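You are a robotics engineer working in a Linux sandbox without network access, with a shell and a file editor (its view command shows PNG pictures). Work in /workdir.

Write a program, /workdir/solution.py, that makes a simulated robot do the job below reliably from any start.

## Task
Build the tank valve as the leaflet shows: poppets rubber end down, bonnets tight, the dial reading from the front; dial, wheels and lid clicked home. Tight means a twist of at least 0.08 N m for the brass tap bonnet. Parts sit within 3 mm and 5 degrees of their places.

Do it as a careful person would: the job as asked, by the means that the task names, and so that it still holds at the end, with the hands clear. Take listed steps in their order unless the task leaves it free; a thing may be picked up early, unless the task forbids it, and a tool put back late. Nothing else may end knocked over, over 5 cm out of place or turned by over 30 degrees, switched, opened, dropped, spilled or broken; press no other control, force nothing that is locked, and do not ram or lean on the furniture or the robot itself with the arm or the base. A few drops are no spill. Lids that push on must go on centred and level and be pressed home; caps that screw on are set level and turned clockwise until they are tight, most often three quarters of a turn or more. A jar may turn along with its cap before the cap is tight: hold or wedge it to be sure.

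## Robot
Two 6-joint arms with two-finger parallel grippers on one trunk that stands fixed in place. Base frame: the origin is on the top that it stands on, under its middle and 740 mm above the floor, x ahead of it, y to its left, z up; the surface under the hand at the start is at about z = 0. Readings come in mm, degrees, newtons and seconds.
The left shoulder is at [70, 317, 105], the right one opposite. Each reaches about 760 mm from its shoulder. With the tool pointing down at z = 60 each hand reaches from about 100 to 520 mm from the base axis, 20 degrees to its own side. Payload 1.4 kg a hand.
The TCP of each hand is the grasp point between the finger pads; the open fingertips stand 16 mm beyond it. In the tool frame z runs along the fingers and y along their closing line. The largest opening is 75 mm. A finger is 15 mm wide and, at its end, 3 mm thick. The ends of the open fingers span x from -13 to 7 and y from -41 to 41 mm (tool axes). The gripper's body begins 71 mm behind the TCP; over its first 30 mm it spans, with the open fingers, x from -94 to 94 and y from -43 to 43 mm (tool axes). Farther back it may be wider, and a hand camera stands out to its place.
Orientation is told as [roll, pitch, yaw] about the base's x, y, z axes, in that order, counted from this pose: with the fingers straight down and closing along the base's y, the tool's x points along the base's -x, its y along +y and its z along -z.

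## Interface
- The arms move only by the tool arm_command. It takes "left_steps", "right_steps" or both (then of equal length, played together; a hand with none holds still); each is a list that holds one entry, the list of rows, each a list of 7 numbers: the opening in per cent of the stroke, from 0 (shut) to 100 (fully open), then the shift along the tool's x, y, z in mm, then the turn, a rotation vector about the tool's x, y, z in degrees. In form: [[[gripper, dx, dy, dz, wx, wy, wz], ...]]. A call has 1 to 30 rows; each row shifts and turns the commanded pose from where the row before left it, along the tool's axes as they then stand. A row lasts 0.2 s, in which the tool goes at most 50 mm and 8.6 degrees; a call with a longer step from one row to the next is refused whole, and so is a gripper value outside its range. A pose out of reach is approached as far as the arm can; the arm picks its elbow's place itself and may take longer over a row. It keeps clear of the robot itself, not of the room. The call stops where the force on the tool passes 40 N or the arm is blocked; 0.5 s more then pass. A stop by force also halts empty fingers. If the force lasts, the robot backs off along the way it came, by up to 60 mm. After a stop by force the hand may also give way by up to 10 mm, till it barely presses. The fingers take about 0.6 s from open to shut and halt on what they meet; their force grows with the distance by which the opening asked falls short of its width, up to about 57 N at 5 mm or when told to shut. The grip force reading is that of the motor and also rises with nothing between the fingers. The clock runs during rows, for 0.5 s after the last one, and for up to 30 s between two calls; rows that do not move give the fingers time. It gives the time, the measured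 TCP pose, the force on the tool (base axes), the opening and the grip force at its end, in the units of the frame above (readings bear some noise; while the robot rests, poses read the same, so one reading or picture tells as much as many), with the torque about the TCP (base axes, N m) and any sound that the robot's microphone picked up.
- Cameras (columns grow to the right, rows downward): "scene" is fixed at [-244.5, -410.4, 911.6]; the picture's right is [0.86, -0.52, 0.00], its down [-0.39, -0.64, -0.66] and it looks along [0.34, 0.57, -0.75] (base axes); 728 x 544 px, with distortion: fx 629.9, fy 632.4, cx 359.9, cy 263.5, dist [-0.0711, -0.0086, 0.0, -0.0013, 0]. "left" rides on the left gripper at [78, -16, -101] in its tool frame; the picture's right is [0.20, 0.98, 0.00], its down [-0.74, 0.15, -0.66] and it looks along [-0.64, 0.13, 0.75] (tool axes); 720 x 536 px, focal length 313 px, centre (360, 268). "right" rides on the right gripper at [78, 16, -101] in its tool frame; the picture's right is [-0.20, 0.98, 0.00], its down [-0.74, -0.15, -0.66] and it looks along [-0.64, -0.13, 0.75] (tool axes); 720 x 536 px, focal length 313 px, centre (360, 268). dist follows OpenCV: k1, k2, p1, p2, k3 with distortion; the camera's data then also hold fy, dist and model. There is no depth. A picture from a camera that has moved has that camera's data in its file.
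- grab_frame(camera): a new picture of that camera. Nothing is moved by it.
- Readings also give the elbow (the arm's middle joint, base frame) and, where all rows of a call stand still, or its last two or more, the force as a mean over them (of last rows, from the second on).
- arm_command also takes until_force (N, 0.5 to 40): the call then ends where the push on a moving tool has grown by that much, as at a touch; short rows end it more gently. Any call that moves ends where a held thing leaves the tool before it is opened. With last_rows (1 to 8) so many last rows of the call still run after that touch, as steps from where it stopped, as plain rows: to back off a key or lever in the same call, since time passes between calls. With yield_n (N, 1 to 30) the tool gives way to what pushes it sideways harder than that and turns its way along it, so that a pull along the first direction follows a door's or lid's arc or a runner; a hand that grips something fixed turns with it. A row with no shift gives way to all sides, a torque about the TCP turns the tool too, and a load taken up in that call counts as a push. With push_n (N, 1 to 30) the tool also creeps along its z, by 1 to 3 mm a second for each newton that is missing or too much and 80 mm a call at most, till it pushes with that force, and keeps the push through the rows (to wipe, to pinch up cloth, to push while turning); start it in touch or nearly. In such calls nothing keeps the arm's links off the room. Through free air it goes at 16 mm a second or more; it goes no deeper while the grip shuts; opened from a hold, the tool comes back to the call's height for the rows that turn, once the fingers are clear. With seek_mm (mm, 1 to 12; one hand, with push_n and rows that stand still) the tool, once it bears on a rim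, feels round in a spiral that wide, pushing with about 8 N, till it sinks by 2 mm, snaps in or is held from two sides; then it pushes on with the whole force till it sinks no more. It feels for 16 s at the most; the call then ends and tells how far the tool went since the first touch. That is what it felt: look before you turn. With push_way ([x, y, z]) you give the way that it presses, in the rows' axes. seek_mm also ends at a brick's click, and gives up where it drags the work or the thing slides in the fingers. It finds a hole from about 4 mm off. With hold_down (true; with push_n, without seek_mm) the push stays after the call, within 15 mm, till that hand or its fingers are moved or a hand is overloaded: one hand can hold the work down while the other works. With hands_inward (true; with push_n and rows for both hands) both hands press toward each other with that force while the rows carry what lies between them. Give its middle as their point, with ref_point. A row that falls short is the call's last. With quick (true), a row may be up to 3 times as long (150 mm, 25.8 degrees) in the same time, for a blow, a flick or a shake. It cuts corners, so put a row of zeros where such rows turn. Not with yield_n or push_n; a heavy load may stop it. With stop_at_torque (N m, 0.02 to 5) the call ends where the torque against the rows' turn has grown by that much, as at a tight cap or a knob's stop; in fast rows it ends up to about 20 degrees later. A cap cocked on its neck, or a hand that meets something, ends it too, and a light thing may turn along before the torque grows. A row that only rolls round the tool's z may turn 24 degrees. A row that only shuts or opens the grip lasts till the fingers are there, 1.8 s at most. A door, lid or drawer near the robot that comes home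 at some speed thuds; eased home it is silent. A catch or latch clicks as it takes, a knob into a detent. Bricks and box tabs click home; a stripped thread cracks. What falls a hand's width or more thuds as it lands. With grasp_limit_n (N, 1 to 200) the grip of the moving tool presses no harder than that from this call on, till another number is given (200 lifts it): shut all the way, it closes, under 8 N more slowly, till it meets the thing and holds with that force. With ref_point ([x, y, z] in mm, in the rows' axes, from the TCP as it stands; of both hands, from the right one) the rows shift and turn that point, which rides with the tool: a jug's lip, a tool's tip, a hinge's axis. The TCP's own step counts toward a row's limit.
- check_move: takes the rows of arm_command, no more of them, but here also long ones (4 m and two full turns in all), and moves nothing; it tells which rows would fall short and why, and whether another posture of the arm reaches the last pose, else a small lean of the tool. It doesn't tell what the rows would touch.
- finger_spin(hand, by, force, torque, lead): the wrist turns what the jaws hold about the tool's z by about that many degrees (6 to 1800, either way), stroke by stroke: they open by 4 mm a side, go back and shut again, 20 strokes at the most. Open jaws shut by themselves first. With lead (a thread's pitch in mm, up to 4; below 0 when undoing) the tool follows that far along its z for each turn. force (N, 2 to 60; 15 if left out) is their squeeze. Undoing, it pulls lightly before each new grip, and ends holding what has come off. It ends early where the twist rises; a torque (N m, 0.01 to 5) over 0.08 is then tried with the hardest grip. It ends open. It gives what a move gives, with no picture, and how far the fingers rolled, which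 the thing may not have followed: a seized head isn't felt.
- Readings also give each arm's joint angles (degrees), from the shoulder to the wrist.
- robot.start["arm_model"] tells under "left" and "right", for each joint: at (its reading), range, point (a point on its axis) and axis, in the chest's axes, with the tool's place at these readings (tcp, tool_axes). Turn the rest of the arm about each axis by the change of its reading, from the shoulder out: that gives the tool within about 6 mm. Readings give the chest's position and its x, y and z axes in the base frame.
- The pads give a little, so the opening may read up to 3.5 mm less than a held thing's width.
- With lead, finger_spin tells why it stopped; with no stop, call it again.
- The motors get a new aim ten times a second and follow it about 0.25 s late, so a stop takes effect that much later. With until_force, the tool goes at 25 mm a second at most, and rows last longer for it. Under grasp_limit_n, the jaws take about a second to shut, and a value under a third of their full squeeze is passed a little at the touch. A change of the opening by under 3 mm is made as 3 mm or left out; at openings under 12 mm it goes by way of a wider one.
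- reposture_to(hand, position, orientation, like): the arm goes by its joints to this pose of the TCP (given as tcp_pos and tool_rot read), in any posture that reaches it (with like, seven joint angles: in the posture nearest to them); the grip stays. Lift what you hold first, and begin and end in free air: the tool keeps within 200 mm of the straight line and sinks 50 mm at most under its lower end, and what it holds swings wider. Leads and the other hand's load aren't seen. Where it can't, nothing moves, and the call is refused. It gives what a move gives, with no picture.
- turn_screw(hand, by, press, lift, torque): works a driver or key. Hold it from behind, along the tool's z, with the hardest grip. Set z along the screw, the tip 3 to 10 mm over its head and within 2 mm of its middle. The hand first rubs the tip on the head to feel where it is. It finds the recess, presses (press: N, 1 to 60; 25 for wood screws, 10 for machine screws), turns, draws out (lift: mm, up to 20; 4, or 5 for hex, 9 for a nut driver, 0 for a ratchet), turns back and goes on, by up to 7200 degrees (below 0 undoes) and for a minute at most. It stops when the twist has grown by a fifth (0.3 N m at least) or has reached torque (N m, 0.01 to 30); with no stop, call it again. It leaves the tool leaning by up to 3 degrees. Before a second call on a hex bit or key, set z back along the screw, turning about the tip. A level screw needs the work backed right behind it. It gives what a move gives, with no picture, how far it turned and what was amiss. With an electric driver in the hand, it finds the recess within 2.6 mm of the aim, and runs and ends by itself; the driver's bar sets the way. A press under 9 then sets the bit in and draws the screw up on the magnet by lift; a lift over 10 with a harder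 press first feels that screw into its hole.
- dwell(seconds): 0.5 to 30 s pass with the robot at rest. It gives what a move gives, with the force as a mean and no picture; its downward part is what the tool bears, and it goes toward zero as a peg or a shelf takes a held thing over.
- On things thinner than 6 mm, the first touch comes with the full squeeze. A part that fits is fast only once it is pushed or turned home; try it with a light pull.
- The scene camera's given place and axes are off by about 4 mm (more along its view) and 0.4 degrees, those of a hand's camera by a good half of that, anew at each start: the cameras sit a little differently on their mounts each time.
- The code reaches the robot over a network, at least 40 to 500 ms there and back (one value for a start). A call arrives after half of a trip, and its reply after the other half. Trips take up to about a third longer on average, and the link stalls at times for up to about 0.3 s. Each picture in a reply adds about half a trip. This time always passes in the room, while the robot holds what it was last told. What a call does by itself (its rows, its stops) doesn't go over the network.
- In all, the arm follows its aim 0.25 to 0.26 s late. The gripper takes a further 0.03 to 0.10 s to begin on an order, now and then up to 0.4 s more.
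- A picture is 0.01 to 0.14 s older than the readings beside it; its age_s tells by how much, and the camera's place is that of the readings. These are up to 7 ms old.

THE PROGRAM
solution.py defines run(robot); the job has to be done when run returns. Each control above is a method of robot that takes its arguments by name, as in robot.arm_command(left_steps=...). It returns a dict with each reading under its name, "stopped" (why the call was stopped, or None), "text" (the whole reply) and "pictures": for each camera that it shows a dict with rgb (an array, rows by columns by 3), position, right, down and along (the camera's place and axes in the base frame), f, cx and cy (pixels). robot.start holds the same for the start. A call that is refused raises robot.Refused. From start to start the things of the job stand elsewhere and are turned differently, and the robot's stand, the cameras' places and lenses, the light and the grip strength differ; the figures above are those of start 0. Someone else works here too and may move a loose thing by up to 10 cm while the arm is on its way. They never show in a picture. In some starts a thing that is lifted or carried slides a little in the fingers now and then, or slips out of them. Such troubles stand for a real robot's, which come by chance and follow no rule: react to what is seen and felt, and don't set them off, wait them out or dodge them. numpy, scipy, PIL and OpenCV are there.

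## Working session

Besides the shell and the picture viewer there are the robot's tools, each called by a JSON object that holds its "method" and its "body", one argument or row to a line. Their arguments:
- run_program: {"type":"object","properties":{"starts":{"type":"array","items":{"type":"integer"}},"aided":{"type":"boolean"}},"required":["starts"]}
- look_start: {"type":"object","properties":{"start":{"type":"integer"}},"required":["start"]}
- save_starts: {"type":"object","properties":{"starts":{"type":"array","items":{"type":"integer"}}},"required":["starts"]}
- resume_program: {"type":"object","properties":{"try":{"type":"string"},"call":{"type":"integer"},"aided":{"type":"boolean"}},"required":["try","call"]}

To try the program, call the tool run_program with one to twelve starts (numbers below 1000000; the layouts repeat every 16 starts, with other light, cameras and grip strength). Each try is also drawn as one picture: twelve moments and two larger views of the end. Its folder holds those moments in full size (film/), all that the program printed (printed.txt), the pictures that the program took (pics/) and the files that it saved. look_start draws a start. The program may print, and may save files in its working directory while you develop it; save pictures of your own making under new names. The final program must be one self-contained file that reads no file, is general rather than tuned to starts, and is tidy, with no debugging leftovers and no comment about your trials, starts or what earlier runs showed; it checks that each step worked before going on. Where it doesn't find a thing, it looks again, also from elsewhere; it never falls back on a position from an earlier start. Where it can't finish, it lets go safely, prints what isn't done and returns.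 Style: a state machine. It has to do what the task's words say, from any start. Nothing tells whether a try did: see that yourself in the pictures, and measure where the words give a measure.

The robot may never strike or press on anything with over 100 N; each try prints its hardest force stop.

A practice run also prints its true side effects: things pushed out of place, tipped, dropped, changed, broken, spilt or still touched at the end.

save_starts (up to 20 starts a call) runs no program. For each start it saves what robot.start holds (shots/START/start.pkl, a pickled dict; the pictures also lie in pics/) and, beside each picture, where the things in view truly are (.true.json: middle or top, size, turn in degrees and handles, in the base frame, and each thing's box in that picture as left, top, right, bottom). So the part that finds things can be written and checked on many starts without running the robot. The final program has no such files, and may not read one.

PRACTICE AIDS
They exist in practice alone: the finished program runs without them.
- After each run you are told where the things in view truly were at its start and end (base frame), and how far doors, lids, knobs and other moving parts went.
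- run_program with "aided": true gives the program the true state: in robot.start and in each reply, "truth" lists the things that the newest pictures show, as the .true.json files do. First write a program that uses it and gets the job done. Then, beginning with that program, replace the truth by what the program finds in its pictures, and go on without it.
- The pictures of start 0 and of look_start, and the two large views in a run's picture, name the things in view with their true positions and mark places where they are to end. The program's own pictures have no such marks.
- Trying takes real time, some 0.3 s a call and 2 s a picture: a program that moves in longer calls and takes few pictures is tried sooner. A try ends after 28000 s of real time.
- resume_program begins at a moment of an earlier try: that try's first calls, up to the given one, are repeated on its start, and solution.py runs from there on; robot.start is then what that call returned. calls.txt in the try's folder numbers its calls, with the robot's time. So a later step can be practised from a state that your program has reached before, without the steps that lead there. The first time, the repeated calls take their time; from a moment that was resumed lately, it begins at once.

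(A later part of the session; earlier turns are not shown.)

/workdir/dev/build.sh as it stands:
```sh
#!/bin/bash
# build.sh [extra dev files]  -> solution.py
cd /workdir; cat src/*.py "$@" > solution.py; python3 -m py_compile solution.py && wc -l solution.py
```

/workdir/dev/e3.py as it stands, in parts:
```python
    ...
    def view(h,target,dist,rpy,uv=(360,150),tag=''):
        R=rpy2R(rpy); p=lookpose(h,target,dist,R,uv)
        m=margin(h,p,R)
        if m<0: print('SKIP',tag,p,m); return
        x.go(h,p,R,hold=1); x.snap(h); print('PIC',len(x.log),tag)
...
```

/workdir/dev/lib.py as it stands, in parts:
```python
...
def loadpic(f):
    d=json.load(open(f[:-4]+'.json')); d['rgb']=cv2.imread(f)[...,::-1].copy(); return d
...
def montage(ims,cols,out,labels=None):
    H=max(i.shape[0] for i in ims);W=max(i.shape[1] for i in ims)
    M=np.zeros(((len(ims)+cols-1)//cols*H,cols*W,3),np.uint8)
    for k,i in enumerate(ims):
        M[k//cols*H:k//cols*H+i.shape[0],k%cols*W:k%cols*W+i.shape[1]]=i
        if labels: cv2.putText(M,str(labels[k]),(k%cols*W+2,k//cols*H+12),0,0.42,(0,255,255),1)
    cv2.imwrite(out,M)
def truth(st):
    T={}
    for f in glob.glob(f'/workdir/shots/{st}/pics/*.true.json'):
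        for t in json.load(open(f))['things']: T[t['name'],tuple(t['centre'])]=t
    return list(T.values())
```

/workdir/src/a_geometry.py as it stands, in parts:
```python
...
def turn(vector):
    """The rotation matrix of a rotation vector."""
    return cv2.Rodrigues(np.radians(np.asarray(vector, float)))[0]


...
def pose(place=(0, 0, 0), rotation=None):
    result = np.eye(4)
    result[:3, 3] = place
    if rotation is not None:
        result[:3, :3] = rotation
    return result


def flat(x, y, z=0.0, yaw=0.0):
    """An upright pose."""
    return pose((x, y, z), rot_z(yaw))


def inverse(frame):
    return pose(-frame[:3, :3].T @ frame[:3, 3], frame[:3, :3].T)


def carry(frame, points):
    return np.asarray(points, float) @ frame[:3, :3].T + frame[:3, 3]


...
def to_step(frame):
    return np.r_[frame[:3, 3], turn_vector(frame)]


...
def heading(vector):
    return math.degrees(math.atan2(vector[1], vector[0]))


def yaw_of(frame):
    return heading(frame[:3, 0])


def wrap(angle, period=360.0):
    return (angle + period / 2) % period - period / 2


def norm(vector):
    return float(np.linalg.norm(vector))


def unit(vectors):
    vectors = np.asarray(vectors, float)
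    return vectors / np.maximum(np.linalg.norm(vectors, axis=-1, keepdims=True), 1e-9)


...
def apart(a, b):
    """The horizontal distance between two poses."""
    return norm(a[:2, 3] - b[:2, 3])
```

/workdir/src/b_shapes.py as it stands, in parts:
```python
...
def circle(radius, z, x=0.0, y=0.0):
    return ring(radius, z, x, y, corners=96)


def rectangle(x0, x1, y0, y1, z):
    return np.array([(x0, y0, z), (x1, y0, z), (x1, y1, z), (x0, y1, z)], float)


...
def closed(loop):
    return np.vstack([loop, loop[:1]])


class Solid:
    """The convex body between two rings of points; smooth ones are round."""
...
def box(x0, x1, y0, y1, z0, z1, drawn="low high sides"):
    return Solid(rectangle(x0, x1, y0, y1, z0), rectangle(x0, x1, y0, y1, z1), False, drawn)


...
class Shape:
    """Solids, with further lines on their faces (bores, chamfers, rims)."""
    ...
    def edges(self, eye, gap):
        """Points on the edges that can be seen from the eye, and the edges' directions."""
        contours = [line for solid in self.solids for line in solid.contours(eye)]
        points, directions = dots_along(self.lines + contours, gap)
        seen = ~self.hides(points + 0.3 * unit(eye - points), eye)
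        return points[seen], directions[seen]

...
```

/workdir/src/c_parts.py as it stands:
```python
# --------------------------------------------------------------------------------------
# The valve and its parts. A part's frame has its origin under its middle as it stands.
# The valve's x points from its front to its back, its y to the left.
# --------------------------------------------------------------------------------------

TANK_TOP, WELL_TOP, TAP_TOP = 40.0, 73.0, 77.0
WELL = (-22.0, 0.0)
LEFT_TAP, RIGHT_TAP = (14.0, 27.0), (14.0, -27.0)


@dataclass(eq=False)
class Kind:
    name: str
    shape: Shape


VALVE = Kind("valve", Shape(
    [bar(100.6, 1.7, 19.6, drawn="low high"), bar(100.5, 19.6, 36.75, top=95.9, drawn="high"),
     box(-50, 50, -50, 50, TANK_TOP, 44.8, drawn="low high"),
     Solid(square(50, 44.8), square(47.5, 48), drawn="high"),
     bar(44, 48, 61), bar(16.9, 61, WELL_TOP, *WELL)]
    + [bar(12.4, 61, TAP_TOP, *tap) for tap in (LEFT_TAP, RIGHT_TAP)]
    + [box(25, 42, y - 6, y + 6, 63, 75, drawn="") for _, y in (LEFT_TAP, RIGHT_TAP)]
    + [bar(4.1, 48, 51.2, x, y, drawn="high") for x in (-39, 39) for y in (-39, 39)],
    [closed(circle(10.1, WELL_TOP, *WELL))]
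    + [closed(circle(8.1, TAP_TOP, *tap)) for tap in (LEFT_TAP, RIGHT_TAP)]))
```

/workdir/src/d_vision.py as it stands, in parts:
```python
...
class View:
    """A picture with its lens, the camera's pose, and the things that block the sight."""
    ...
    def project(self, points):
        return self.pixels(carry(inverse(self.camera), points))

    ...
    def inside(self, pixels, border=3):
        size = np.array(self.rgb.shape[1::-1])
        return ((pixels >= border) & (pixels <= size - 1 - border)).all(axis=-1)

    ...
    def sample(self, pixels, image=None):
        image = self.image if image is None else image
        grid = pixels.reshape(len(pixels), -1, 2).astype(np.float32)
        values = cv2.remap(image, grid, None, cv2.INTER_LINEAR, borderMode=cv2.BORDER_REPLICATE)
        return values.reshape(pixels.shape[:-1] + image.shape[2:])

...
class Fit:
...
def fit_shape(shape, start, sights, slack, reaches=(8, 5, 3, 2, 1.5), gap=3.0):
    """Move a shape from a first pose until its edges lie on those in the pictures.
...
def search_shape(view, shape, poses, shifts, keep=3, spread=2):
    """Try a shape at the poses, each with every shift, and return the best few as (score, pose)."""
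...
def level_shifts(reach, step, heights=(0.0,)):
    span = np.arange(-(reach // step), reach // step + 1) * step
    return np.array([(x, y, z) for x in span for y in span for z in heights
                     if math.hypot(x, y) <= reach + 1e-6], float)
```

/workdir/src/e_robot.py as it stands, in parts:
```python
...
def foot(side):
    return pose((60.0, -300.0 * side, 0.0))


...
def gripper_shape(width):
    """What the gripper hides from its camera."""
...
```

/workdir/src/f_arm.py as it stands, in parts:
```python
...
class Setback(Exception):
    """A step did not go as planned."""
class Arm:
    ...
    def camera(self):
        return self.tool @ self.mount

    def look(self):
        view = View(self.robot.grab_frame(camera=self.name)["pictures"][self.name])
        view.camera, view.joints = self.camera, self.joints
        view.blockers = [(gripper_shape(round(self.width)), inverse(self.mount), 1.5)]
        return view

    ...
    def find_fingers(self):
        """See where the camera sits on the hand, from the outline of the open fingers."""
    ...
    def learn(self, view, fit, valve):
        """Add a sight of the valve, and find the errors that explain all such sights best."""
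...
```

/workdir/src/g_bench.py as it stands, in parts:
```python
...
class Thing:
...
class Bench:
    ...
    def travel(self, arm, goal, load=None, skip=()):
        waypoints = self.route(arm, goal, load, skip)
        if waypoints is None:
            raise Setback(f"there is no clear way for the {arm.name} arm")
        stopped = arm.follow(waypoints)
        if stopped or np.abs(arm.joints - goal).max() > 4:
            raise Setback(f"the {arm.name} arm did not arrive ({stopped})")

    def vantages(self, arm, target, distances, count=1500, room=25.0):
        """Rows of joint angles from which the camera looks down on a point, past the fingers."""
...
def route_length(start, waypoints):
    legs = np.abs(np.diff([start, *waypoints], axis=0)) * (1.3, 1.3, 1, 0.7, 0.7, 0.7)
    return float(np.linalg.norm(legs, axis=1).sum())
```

View /workdir/v/a.png

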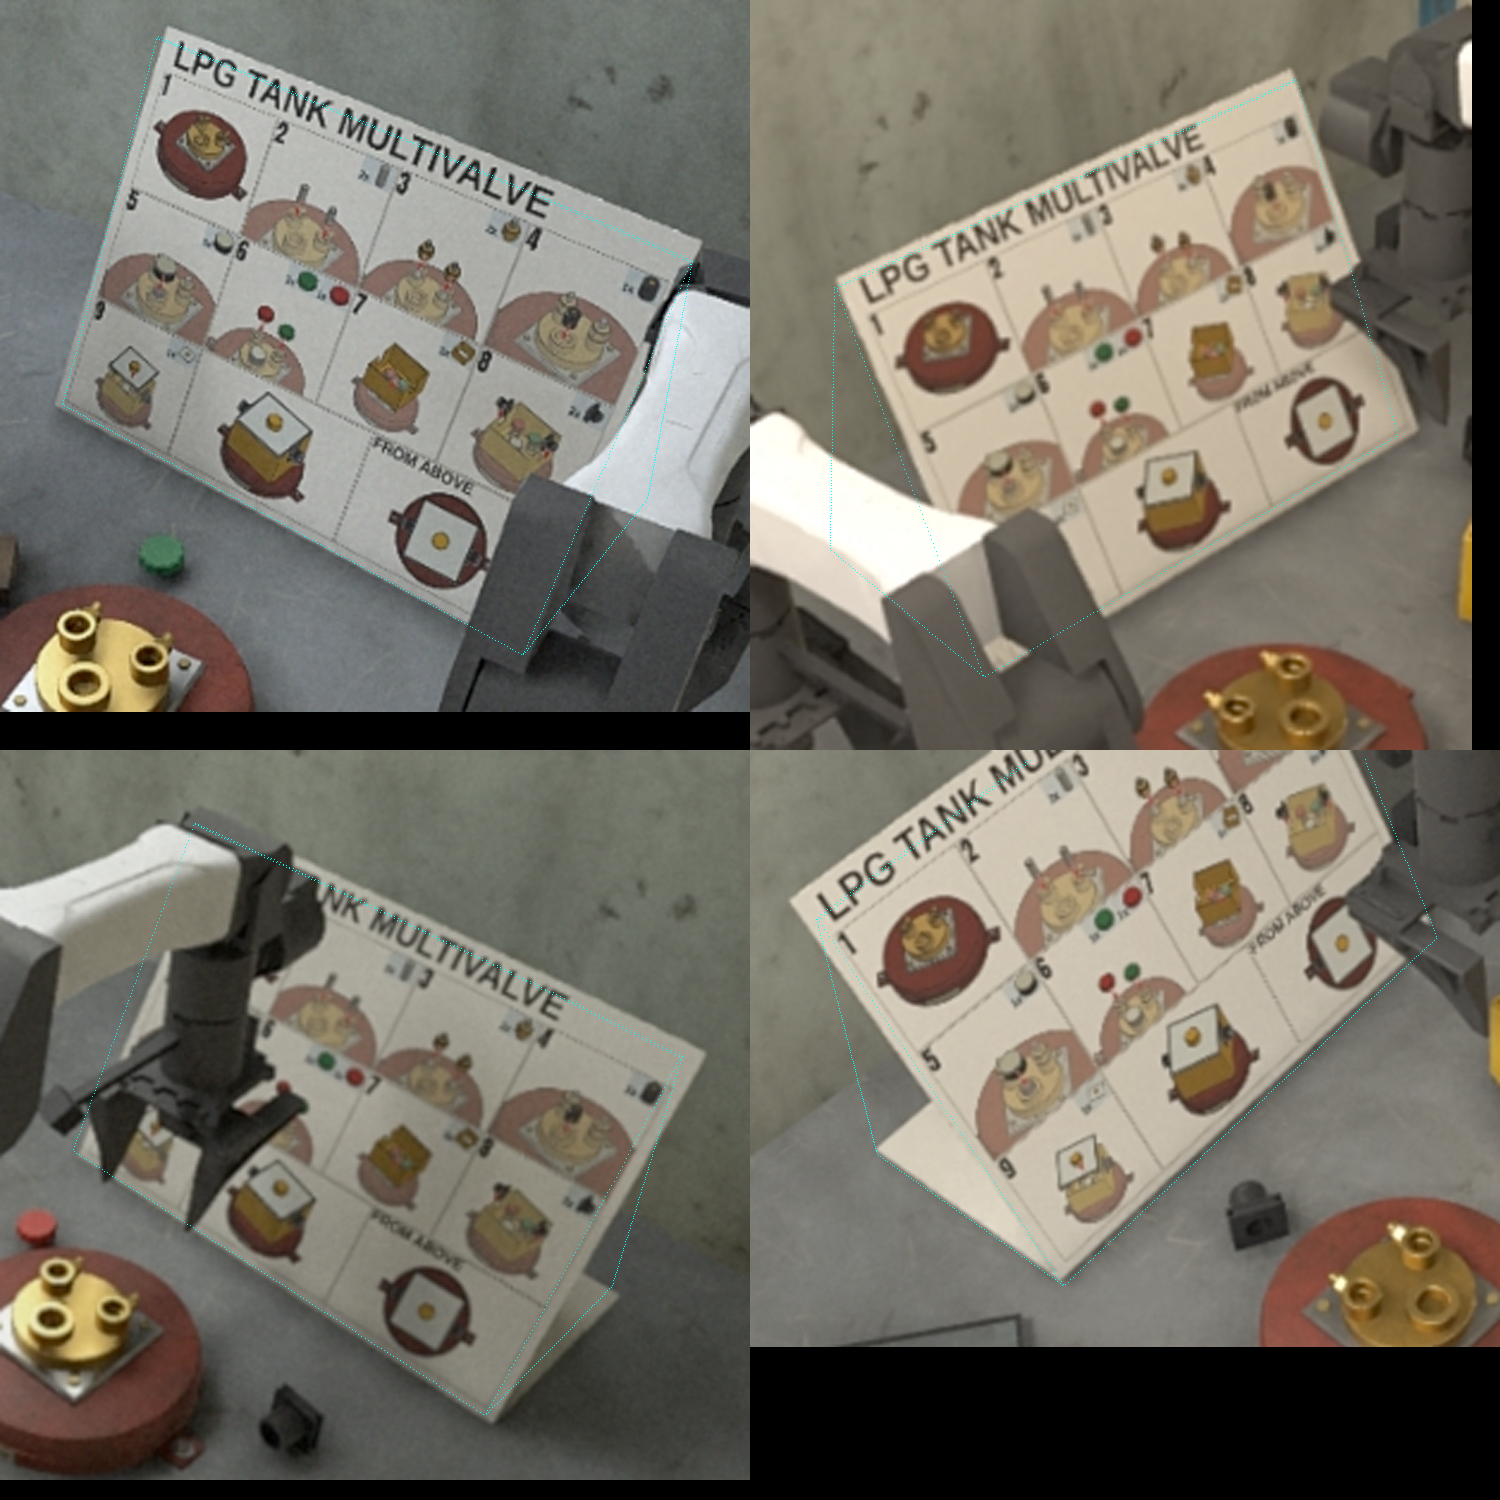

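```bash
cd /workdir && cat >> src/c_parts.py <<'E'
LEAFLET = Kind("leaflet", Shape(
    [Solid(rectangle(-96, 96, -210, 210, 0), rectangle(38, 40, -210, 210, 265), drawn="")],
    [closed(np.array([(-96, -210, 0), (-96, 210, 0), (38, 210, 265), (38, -210, 265)], float))]
    + [np.array([(-96, y, 0), (96, y, 0)], float) for y in (-210, 210)]))


E
cat > src/h_find.py <<'E'
# --------------------------------------------------------------------------------------
# Finding things in pictures.
# --------------------------------------------------------------------------------------

def peaks(scores, count, apart_by):
    """The rows and columns of the highest values that lie some cells apart."""
    scores, found = scores.astype(np.float32), []
    for _ in range(count):
        row, column = np.unravel_index(scores.argmax(), scores.shape)
        found.append((row, column))
        cv2.circle(scores, (int(column), int(row)), apart_by, float(scores.min()), -1)
    return found


def find_valve(view, leeway=(12, 12, 8, 1, 1, 6)):
    """The best fit of the valve: first its red tank, then all its edges."""
    cell = 8
    grid = np.stack(np.meshgrid(np.arange(-200, 900, cell), np.arange(-900, 900, cell), [35.0]), -1)[:, :, 0]
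    pixels = view.project(grid)
    colour = np.log(view.sample(pixels) + 5)
    redness = np.clip((colour[..., 0] - colour[..., 1] - 1.5 * np.abs(colour[..., 1] - colour[..., 2] - 0.1)) / 0.5, 0, 1)
    redness *= view.inside(pixels)
    offsets = np.arange(-16, 17) * cell
    radius = np.hypot(*np.meshgrid(offsets, offsets))
    kernel = 1.0 * ((radius > 60) & (radius < 100)) - 0.7 * ((radius > 108) & (radius < 128))
    fits = []
    for spot in peaks(cv2.filter2D(redness.astype(np.float32), -1, kernel), 2, 15):
        poses = [flat(*grid[spot][:2], 0, yaw) for yaw in range(0, 360, 10)]
        for _, start in search_shape(view, VALVE.shape, poses, level_shifts(27, 3), keep=6, spread=1):
            fits.append(fit_shape(VALVE.shape, start, [(view, view.camera)], leeway, (3, 2, 1.5), 2.0))
    return max(fits, key=lambda fit: fit.quality, default=Fit(np.eye(4), 0.0, 0, np.zeros((6, 6))))


def find_leaflet(view, valve):
    """The best fit of the leaflet, which stands behind the valve and faces it."""
    shifts = np.array([(x, y, 0) for x in range(-110, 111, 6) for y in range(-300, 301, 6)], float)
    poses = [valve @ flat(290, 0, 0, yaw) for yaw in np.arange(-40, 41, 2.5)]
    found = search_shape(view, LEAFLET.shape, poses, shifts @ valve[:3, :3].T, keep=4)
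    fits = [fit_shape(LEAFLET.shape, start, [(view, view.camera)], (10, 10, 4, 0.7, 0.7, 3), (5, 3, 2))
            for _, start in found]
    return max(fits, key=lambda fit: fit.quality, default=Fit(np.eye(4), 0.0, 0, np.zeros((6, 6))))


E
cat > dev/l2.py <<'E'
from lib import *
from multiprocessing import Pool
def job(st):
    v=View(loadpic(f'shots/{st}/pics/000_scene.png')); t=[t for t in truth(st) if 'leaf' in t['name']]
    t0=time.time(); f=find_valve(v); t1=time.time(); g=find_leaflet(v,flat(*f.pose[:2,3],0,yaw_of(f.pose))); t2=time.time()
    print(st,'valve q%.2f'%f.quality,to_step(f.pose).round(1),'leaf q%.2f'%g.quality,(g.pose[:2,3]-t[0]['centre'][:2]).round(0) if t else g.pose[:2,3],round(wrap(yaw_of(g.pose)-t[0]['yaw']-90),1) if t else '','rel',to_step(inverse(f.pose)@g.pose)[[0,1,5]].round(),'%.1f %.1f'%(t1-t0,t2-t1),flush=True)
with Pool(2) as p: p.map(job,list(range(18))+[26,42,1001,1002],1)
E
OMP_NUM_THREADS=1 python3 dev/l2.py
```

```text
1 valve q0.80 [ 311.1 -307.7   -0.7   -0.2    0.5    0.8] leaf q0.77 [ 2. -8.] -0.1 rel [286. -57.  -2.] 0.9 1.3
0 valve q0.78 [312.6 239.5  -2.2  -0.6   0.4  -0.6] leaf q0.90 [649.67 165.36]  rel [338. -71.  -2.] 0.9 1.4
3 valve q0.81 [ 320.5 -106.9    2.    -0.5   -0.3   -0.6] leaf q0.85 [-2. -1.] 0.7 rel [331. -26.   0.] 0.7 1.3
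2 valve q0.80 [ 316.5 -106.4    8.4   -0.5   -0.3    0.4] leaf q0.84 [ 9. -7.] -0.4 rel [ 269. -180.    0.] 0.8 1.3
5 valve q0.69 [ 320.8 -298.3    9.3   -0.1   -0.4    0.1] leaf q0.82 [ 8. -0.] -0.2 rel [347. -55.   1.] 0.8 1.1
4 valve q0.80 [ 316.  -101.8    2.6   -0.2   -0.3    0.1] leaf q0.81 [ 8. -4.] -0.8 rel [ 359. -127.   -1.] 0.9 1.2
7 valve q0.46 [877.1  -0.1   0.5   0.3   0.5 -10.3] leaf q0.69 [383. -39.] -0.9 rel [ 213. -274.    3.] 0.8 0.3
6 valve q0.53 [ 315.4 -213.6    2.9   -0.4    0.2   -0.8] leaf q0.80 [ 12. -13.] -0.8 rel [ 237. -210.   -8.] 0.8 1.1
8 valve q0.47 [327.   -7.2  -1.4  -0.4  -0.4   1. ] leaf q0.66 [13. -2.] 0.1 rel [ 346. -112.   -3.] 0.7 0.9
9 valve q0.82 [308.6   0.1   2.   -0.3  -0.1   0.4] leaf q0.72 [11.  8.] 1.7 rel [335. -21.  -7.] 0.9 1.5
10 valve q0.82 [500.2 -85.8  10.9  -0.2   0.4  89.8] leaf q0.75 [-2. 11.] -0.2 rel [324. -91.  -4.] 0.9 1.6
11 valve q0.78 [307.4 -12.5  -3.9  -0.6   0.4  -0.7] leaf q0.75 [-21.   0.] 0.8 rel [ 281. -138.   -2.] 0.8 1.0
12 valve q0.82 [ 313.3 -101.5   -2.6   -0.2    0.1    0.1] leaf q0.73 [-2. -5.] -1.0 rel [ 263. -198.   -5.] 0.8 1.1
13 valve q0.74 [316.7 -14.6  -1.2  -0.9   0.1  -0.5] leaf q0.74 [ -1. -16.] 0.0 rel [300. -26.  -1.] 0.8 1.1
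14 valve q0.83 [ 306.  -205.8   -1.1   -0.4    0.1   -0.3] leaf q0.76 [-19.   2.] -0.2 rel [299. -48.   5.] 0.9 1.1
15 valve q0.81 [ 320.2 -103.5   -4.8   -0.1   -0.2   -0.3] leaf q0.77 [-3.  4.] 0.3 rel [320. -66.   6.] 1.0 1.1
16 valve q0.56 [308.2 254.1   1.8  -0.4   0.3   0.7] leaf q0.67 [658.19 187.38]  rel [349. -71.  -2.] 0.8 1.1
17 valve q0.79 [ 313.2 -302.9    1.    -0.2    0.4   -0.1] leaf q0.79 [-12.  -7.] 0.3 rel [271. -56.  -1.] 0.8 1.0
26 valve q0.82 [508.4 -92.2   9.5  -0.2   0.1  89.8] leaf q0.87 [ 0. -1.] 0.5 rel [318. -86.  -3.] 0.9 1.5
42 valve q0.80 [495.8 -78.9  -2.8  -0.3   0.1  89.6] leaf q0.82 [1. 1.] -0.8 rel [307. -99.  -4.] 0.9 1.5
1001 valve q0.77 [322.2  -1.2   5.8  -0.3  -0.   -0.8] leaf q0.68 [26.  8.] 1.1 rel [337. -13.  -6.] 0.8 1.4
1002 valve q0.53 [502.2 -74.9  -1.9   0.4  -0.5  89.9] leaf q0.88 [-9.  3.] 0.6 rel [305. -84.  -3.] 0.9 1.3
```

```bash
cd /workdir && cat >> src/h_find.py <<'E'
def see_valve(view, shape, expected, search):
    """Fit the valve near where it is expected; if need be, search widely around there."""
    sight, leeway = [(view, view.camera)], (20, 20, 20, 6, 6, 6)
    fit = fit_shape(shape, expected, sight, leeway, (6, 4, 3, 2, 1.5))
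    if search and fit.quality < 0.65:
        middle = carry(expected, (0, 0, 55))
        ray = middle - view.camera[:3, 3]
        poses = [pose(middle, turn(unit(ray) * roll)) @ pose(-middle) @ expected for roll in range(-9, 10, 3)]
        across = np.linalg.svd(ray[None])[2][[1, 2, 0]]
        shifts = level_shifts(0.2, 0.009, (-0.08, -0.04, 0, 0.04, 0.08)) @ across * norm(ray)
        for _, start in search_shape(view, shape, poses, shifts, keep=3, spread=3):
            other = fit_shape(shape, start, sight, leeway, (8, 6, 4, 3, 2, 1.5))
            fit = max(fit, other, key=lambda each: each.quality)
    return fit


E
cat > dev/job0.py <<'E'
import pickle,time
class Job:
    def __init__(self, robot):
        self.robot = robot
        self.arms = [Arm(robot, "left"), Arm(robot, "right")]
        self.bench = Bench(self.arms)
        self.logf=open('log.txt','w'); self.t0=time.time()
    def log(self,*a): print('%.0f'%(time.time()-self.t0),*a,file=self.logf,flush=True)

    def park(self, arm, swing=0.0):
        self.bench.travel(arm, PARKED + (swing, 0, 0, 0, 0, 0))

    def find_valve(self):
        views = [View(self.robot.start["pictures"]["scene"])]
        for arm in self.arms:
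            self.log('fingers',arm.find_fingers(),arm.tcp_seen)
            self.park(arm)
        views.append(View(self.robot.grab_frame(camera="scene")["pictures"]["scene"]))
        fit = max(map(find_valve, views), key=lambda fit: fit.quality)
        self.log('valve',fit.quality,to_step(fit.pose))
        self.bench.valve = Thing(VALVE, flat(*fit.pose[:2, 3], 0, yaw_of(fit.pose)), True)
        fit = max((find_leaflet(view, self.bench.valve.pose) for view in views), key=lambda fit: fit.quality)
        self.log('leaflet',fit.quality,to_step(fit.pose))
        self.bench.things += [self.bench.valve, Thing(LEAFLET, flat(*fit.pose[:2, 3], 0, yaw_of(fit.pose)), True)]

    def calibrate(self, arm):
        valve, tried = self.bench.valve.pose, []
        for _ in range(12):
            options = np.zeros((0, 6))
            for distances in ((180, 290), (290, 400), (400, 560)):
                if len(options) < 25:
                    options = np.vstack([options, self.bench.vantages(
                        arm, carry(valve, (0, 0, 55)), distances, room=45 if len(arm.sightings) < 3 else 20)])
            merit = [min([route_length(option, [old]) for old in tried], default=0)
                     - 0.25 * route_length(arm.joints, [option]) for option in options]
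            tried.append(options[np.argmax(merit)])
            self.bench.travel(arm, tried[-1])
            view = arm.look()
            fit = see_valve(view, VALVE.shape, valve, search=True)
            self.log(arm.name,'cal',len(options),arm.joints.round(),'q%.2f'%fit.quality,fit.points,to_step(inverse(valve)@fit.pose@flat(0,0,70)).round(1))
            if fit.quality > 0.58:
                arm.learn(view, fit, valve)
                self.keep(arm,view,'valve')
            if len(arm.sightings) == 7:
                self.log(arm.errors.round(2))
                return
        raise Setback("valve")
    kept=[]
    def keep(self,arm,view,tag):
        self.kept.append(dict(h=arm.name,rgb=view.rgb,joints=view.joints,camera=view.camera,width=arm.width,mount=arm.mount,tag=tag))

np.set_printoptions(precision=2, suppress=True, linewidth=220)
E
cat > dev/e6.py <<'E'
def run(robot):
    job=Job(robot); b=job.bench
    T={}
    def tr(r):
        for t in r.get('truth',[]) or []:
            if not any(k[0]==t['name'] and norm(np.array(k[1])-t['centre'])<5 for k in T): T[t['name'],tuple(t['centre'])]=t
    tr(robot.start); g=robot.grab_frame
    def gf(camera):
        r=g(camera=camera); tr(r); return r
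    robot.grab_frame=gf
    try:
        job.find_valve()
        for arm in job.arms:
            job.calibrate(arm); job.park(arm)
        for arm in job.arms:
            for t in sorted([t for t in T.values() if 'leaf' not in t['name']],key=lambda t:heading(np.array(t['centre'])-foot(arm.side)[:3,3])):
                c=np.array(t['centre'],float); big=t['size'][0]>100
                d=[norm((c-foot(a.side)[:3,3])[:2]) for a in (arm,[a for a in job.arms if a is not arm][0])]
                if d[0]>d[1] and d[0]>430: continue
                b.unseen_height=45 if not big else 80
                hs=[t for t in T.values() if 'valve housing' in t['name']]
                b.things=b.things[:2]+[Thing(Kind('h',Shape([box(-70,70,-70,70,0,78)])),flat(*t['centre'][:2],0,t['yaw'])) for t in hs]
                tried=[]
                for k in range(4 if d[0]<d[1] else 1):
                    o=b.vantages(arm,c,(190,260) if big else (145,190),count=2500,room=15)
                    if not len(o): job.log('no vantage',t['name']); break
                    m=[min([route_length(q,[x]) for x in tried],default=0)-0.3*route_length(arm.joints,[q]) for q in o]
                    tried.append(o[np.argmax(m)])
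                    try: b.travel(arm,tried[-1])
                    except Setback as e: job.log('setback',e,tried[-1],arm.joints,arm.told[-300:]); continue
                    job.keep(arm,arm.look(),t['name']+str(t['centre'][:2]))
            job.park(arm)
    finally:
        pickle.dump(dict(views=job.kept,truth=list(T.values()),valve=b.valve.pose,cal={a.name:(a.errors,a.sightings,a.tcp_seen) for a in job.arms}),open('data.pkl','wb'))
E
dev/build.sh dev/job0.py dev/e6.py
```

```text
1036 solution.py
```

{"method": "run_program", "body": {
  "starts": [9,4],
  "aided": true
}}

```text
start 9: the program ran to its end; ended at 346 s after 145 calls; force stops 0; side effects: none; picture: runs/010_start9/film.png
truly, at the start (base frame, mm): tap poppet middle [371.0, 178.0, 24.0], turned -65.0 degrees; tap poppet middle [171.0, 82.0, 14.0], turned 175.0 degrees; gauge magnet rotor middle [318.0, 450.0, 10.0], turned 118.0 degrees; yellow valve housing middle [259.0, -244.0, 38.0], turned -160.0 degrees; vent hose stub middle [386.0, -262.0, 19.0], turned 85.0 degrees; vent hose stub middle [421.0, -388.0, 19.0], turned 95.0 degrees; brass tap bonnet middle [145.0, 234.0, 16.0], turned -63.0 degrees; red hand wheel middle [137.0, 1.0, 8.0], turned -103.0 degrees; brass tap bonnet middle [236.0, 252.0, 11.0], turned 120.0 degrees; green hand wheel middle [462.0, 39.0, 8.0], turned -87.0 degrees; level dial middle [331.0, 318.0, 8.0], turned -119.0 degrees; clear housing lid middle [532.0, 373.0, 14.0], turned 88.0 degrees; small drilled block middle [379.0, 160.0, 11.0], turned -65.0 degrees; tank valve leaflet middle [633.0, -27.0, 133.0], turned -98.0 degrees
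truly, at the end (base frame, mm): tap poppet middle [371.0, 178.0, 24.0], turned -65.0 degrees; tap poppet middle [171.0, 82.0, 14.0], turned 175.0 degrees; gauge magnet rotor middle [318.0, 450.0, 10.0], turned 118.0 degrees; yellow valve housing middle [259.0, -244.0, 38.0], turned -160.0 degrees; vent hose stub middle [421.0, -388.0, 19.0], turned 95.0 degrees; brass tap bonnet middle [145.0, 234.0, 16.0], turned -63.0 degrees; red hand wheel middle [137.0, 1.0, 8.0], turned -103.0 degrees; brass tap bonnet middle [236.0, 252.0, 11.0], turned 120.0 degrees; green hand wheel middle [462.0, 39.0, 8.0], turned -87.0 degrees; level dial middle [331.0, 318.0, 8.0], turned -119.0 degrees; clear housing lid middle [532.0, 373.0, 14.0], turned 88.0 degrees

start 4: the program ran to its end; ended at 306 s after 147 calls; force stops 0; side effects: none; picture: runs/010_start4/film.png
truly, at the start (base frame, mm): tap poppet middle [352.0, 145.0, 24.0], turned -69.0 degrees; tap poppet middle [366.0, 108.0, 24.0], turned -69.0 degrees; gauge magnet rotor middle [416.0, 47.0, 10.0], turned -100.0 degrees; yellow valve housing middle [429.0, -302.0, 38.0], turned -80.0 degrees; vent hose stub middle [143.0, -159.0, 19.0], turned 24.0 degrees; vent hose stub middle [276.0, -590.0, 19.0], turned 37.0 degrees; brass tap bonnet middle [162.0, 96.0, 16.0], turned -123.0 degrees; red hand wheel middle [219.0, 57.0, 8.0], turned 32.0 degrees; brass tap bonnet middle [311.0, 212.0, 11.0], turned -179.0 degrees; green hand wheel middle [169.0, 227.0, 8.0], turned -150.0 degrees; level dial middle [410.0, 297.0, 8.0], turned -120.0 degrees; clear housing lid middle [593.0, 174.0, 14.0], turned -88.0 degrees; small drilled block middle [359.0, 126.0, 11.0], turned -69.0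 degrees; tank valve leaflet middle [667.0, -224.0, 133.0], turned -90.0 degrees
truly, at the end (base frame, mm): tap poppet middle [352.0, 145.0, 24.0], turned -69.0 degrees; tap poppet middle [366.0, 108.0, 24.0], turned -69.0 degrees; gauge magnet rotor middle [416.0, 47.0, 10.0], turned -100.0 degrees; yellow valve housing middle [429.0, -302.0, 38.0], turned -80.0 degrees; vent hose stub middle [143.0, -159.0, 19.0], turned 24.0 degrees; brass tap bonnet middle [162.0, 96.0, 16.0], turned -123.0 degrees; red hand wheel middle [219.0, 57.0, 8.0], turned 32.0 degrees; brass tap bonnet middle [311.0, 212.0, 11.0], turned -179.0 degrees; green hand wheel middle [169.0, 227.0, 8.0], turned -150.0 degrees; level dial middle [410.0, 297.0, 8.0], turned -120.0 degrees; clear housing lid middle [593.0, 174.0, 14.0], turned -88.0 degrees
```

```bash
cd /workdir; cut -c1-260 runs/010_start9/log.txt; tail -n 22 runs/010_start4/log.txt | cut -c1-260
```

```text
1 fingers True [  2.13  -8.45 129.95]
3 fingers True [ -2.39  -6.65 125.78]
6 valve 0.819385622836228 [308.58   0.08   2.03  -0.33  -0.11   0.39]
10 leaflet 0.720580699522217 [644.15 -18.75  -2.96   0.9    1.58  -6.27]
13 left cal 46 [ 34.  12.  82.  69.  62. -16.] q0.91 931 [ 1.4  0.7 70.9 -1.2  3.4  1.7]
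14 left cal 43 [ 30. -36. 137.  30.  66.  55.] q0.91 922 [ 4.2  0.3 69.4 -0.8  0.1  0.4]
17 left cal 43 [ 68.   6.  86.  78. 121. 111.] q0.86 894 [ 0.4 -0.4 69.9 -0.4  0.3  0.2]
20 left cal 86 [ 56. -36. 148.  14.  87. -98.] q0.91 923 [ 1.7  0.6 71.  -0.3 -0.5  0.4]
21 left cal 81 [ 73.  -7. 105.  58. 114. -57.] q0.89 925 [-0.4 -0.5 69.3 -0.3  0.1 -0. ]
23 left cal 85 [ 24. -13. 109.  56.  55. -95.] q0.88 843 [ 0.5  0.2 70.   0.1 -0.2 -0. ]
24 left cal 82 [ 51.  16.  82.  74.  76. -94.] q0.87 974 [-1.2 -0.3 69.7 -0.1  0.  -0.2]
24 [ 0.55  0.94  0.06 -0.95  1.02 -2.97 -2.46  2.09 -1.64 -0.06  0.26 -0.01 -0.41 -0.01  0.91  0.38 -1.1  -0.   -7.13 -0.27  0.73]
29 right cal 47 [16.  0. 99. 67. 58. 18.] q0.81 929 [ 5.1  8.8 80.2  2.1 -7.7  4.3]
33 right cal 62 [ 77.  25.  72.  76. 115. -65.] q0.80 988 [ 1.5  5.  73.  -0.2  0.4 -0.1]
35 right cal 58 [  53.  -24.  126.   36.   83. -111.] q0.78 983 [ 1.8 -0.7 70.   0.1 -0.2 -0.1]
38 right cal 86 [ 16. -55. 153.  26.  57.  74.] q0.81 938 [-0.1 -1.7 69.  -0.7  0.3 -0.1]
40 right cal 93 [ 68. -35. 126.  37. 112.  57.] q0.85 854 [ 1.1  1.6 71.  -0.1 -0.3  0. ]
41 right cal 89 [ 59.  18.  77.  75. 111.  88.] q0.86 1074 [ 0.   0.  69.4  0.2  0.1 -0.1]
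43 right cal 86 [44. 27. 60. 78. 84. 10.] q0.83 953 [ 0.5  0.3 69.8  0.1  0.1 -0.4]
43 [-0.6   0.72  0.29  4.81  0.12  5.58  2.14 -0.11  2.7  -0.19 -0.03  0.32  0.52 -0.21 -2.47 -0.57 -0.93 -0.    9.68 -3.35  1.4 ]
1 fingers True [  0.23  -7.64 130.57]
2 fingers True [ -0.34  -6.21 126.07]
6 valve 0.803818447456139 [ 316.04 -101.79    2.34   -0.1    -0.3     0.05]
9 leaflet 0.9118679898274796 [ 675.04 -227.96    6.3    -0.38    1.17   -0.78]
13 left cal 44 [42. 20. 77. 59. 73. 36.] q0.84 1005 [-3.4 -2.4 74.4 -1.8  2.6  2. ]
16 left cal 38 [ 77.  -1. 103.  55. 108. -95.] q0.87 970 [ 2.3  2.9 73.9 -0.2 -0.4  0.2]
19 left cal 38 [ 50. -21. 131.  19.  87.  83.] q0.87 926 [ 2.2  0.2 71.8  0.1 -0.1  0.1]
21 left cal 82 [ 77.  40.  52.  74. 123. -29.] q0.84 1031 [-0.4  0.8 69.7  0.1 -0.1  0.2]
23 left cal 77 [ 41.  19.  78.  66.  52. -97.] q0.89 874 [ 1.6  1.1 70.3 -0.  -0.1  0.2]
25 left cal 88 [  68.   24.   60.   81.   97. -103.] q0.84 878 [-0.2  0.4 69.4 -0.   0.1 -0. ]
27 left cal 79 [ 38.  45.  42.  83.  54. -29.] q0.87 963 [ 0.5  0.9 71.   0.1 -0.   0.2]
27 [ 0.32  0.17  0.5  -0.71  1.09 -3.02 -0.83  1.03 -1.95 -0.13  0.34  0.    0.03 -0.17  2.05  0.46 -0.41 -0.    0.56 -2.82  0.14]
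31 right cal 50 [ 21. -10.  97.  74.  77. -27.] q0.81 887 [-5.5  4.5 73.4  0.2 -0.2  3.5]
33 right cal 60 [ 57. -12. 102.  77. 117.  96.] q0.82 907 [ 1.   0.3 69.4 -0.   0.3 -0.3]
35 right cal 59 [ 22. -43. 131.  48.  79.  55.] q0.83 884 [ 1.6 -1.3 70.8  0.1 -0.3 -0.3]
37 right cal 88 [ 68. -51. 147.  43. 113. -81.] q0.80 985 [ 0.2 -0.4 70.  -0.2 -0.2 -0.1]
39 right cal 91 [ 77.  -4. 103.  78. 118. -39.] q0.82 972 [ 0.5 -0.1 71.   0.2 -0.3  0.1]
40 right cal 86 [  34.  -30.  112.   74.   79. -108.] q0.75 844 [ 0.8  0.4 70.5  0.2 -0.1 -0. ]
43 right cal 87 [ 8. 12. 97. 78. 64. 70.] q0.79 945 [-0.4 -0.5 70.5 -0.5  0.2 -0.1]
43 [-0.09  0.06 -0.12  0.27  0.96  3.1   0.84 -0.42  2.39 -0.12 -0.25 -0.08  0.05 -0.12 -3.84  0.05 -0.44 -0.    0.77 -2.01  0.25]
```

```bash
cd /workdir && cat >> dev/lib.py <<'E'
def mkview(d):
    v=View(dict(rgb=d['rgb'],f=313,cx=360,cy=268,right=[1,0,0],down=[0,1,0],along=[0,0,1],position=[0,0,0]))
    v.camera=d['camera']; v.joints=d['joints']; v.blockers=[(gripper_shape(round(d['width'])),inverse(d['mount']),1.5)]; v.tag=d['tag']; v.h=d['h']
    return v
def cropat(v,p,rmm,size=260,g=0.7):
    c=v.project(np.array([p],float))[0]; r=rmm*313/norm(v.camera[:3,3]-p)
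    M=np.array([[-2*r/size,0,c[0]+r],[0,-2*r/size,c[1]+r]])
    im=cv2.warpAffine(v.rgb[...,::-1],M,(size,size),flags=cv2.INTER_CUBIC|cv2.WARP_INVERSE_MAP)
    return (255*(im/255.)**g).astype(np.uint8)
E
cat > dev/z2.py <<'E'
from lib import *
ims=[];lab=[]
for st in (9,4):
    D=pickle.load(open(f'runs/010_start{st}/data.pkl','rb'))
    for i,d in enumerate(D['views']):
        t=[t for t in D['truth'] if t['name']+str(t['centre'][:2])==d['tag']]
        if t and any(k in d['tag'] for k in sys.argv[2].split(',')):
            ims.append(cropat(mkview(d),np.array(t[0]['centre'],float),float(sys.argv[1]),size=int(sys.argv[3]))); lab.append(f'{st}:{i}')
montage(ims,1560//int(sys.argv[3]),'v/a.png',lab)
E
python3 dev/z2.py 32 poppet,rotor,wheel 195; cp v/a.png v/b.png; python3 dev/z2.py 115 lid 390
```

```text
(no output)
```

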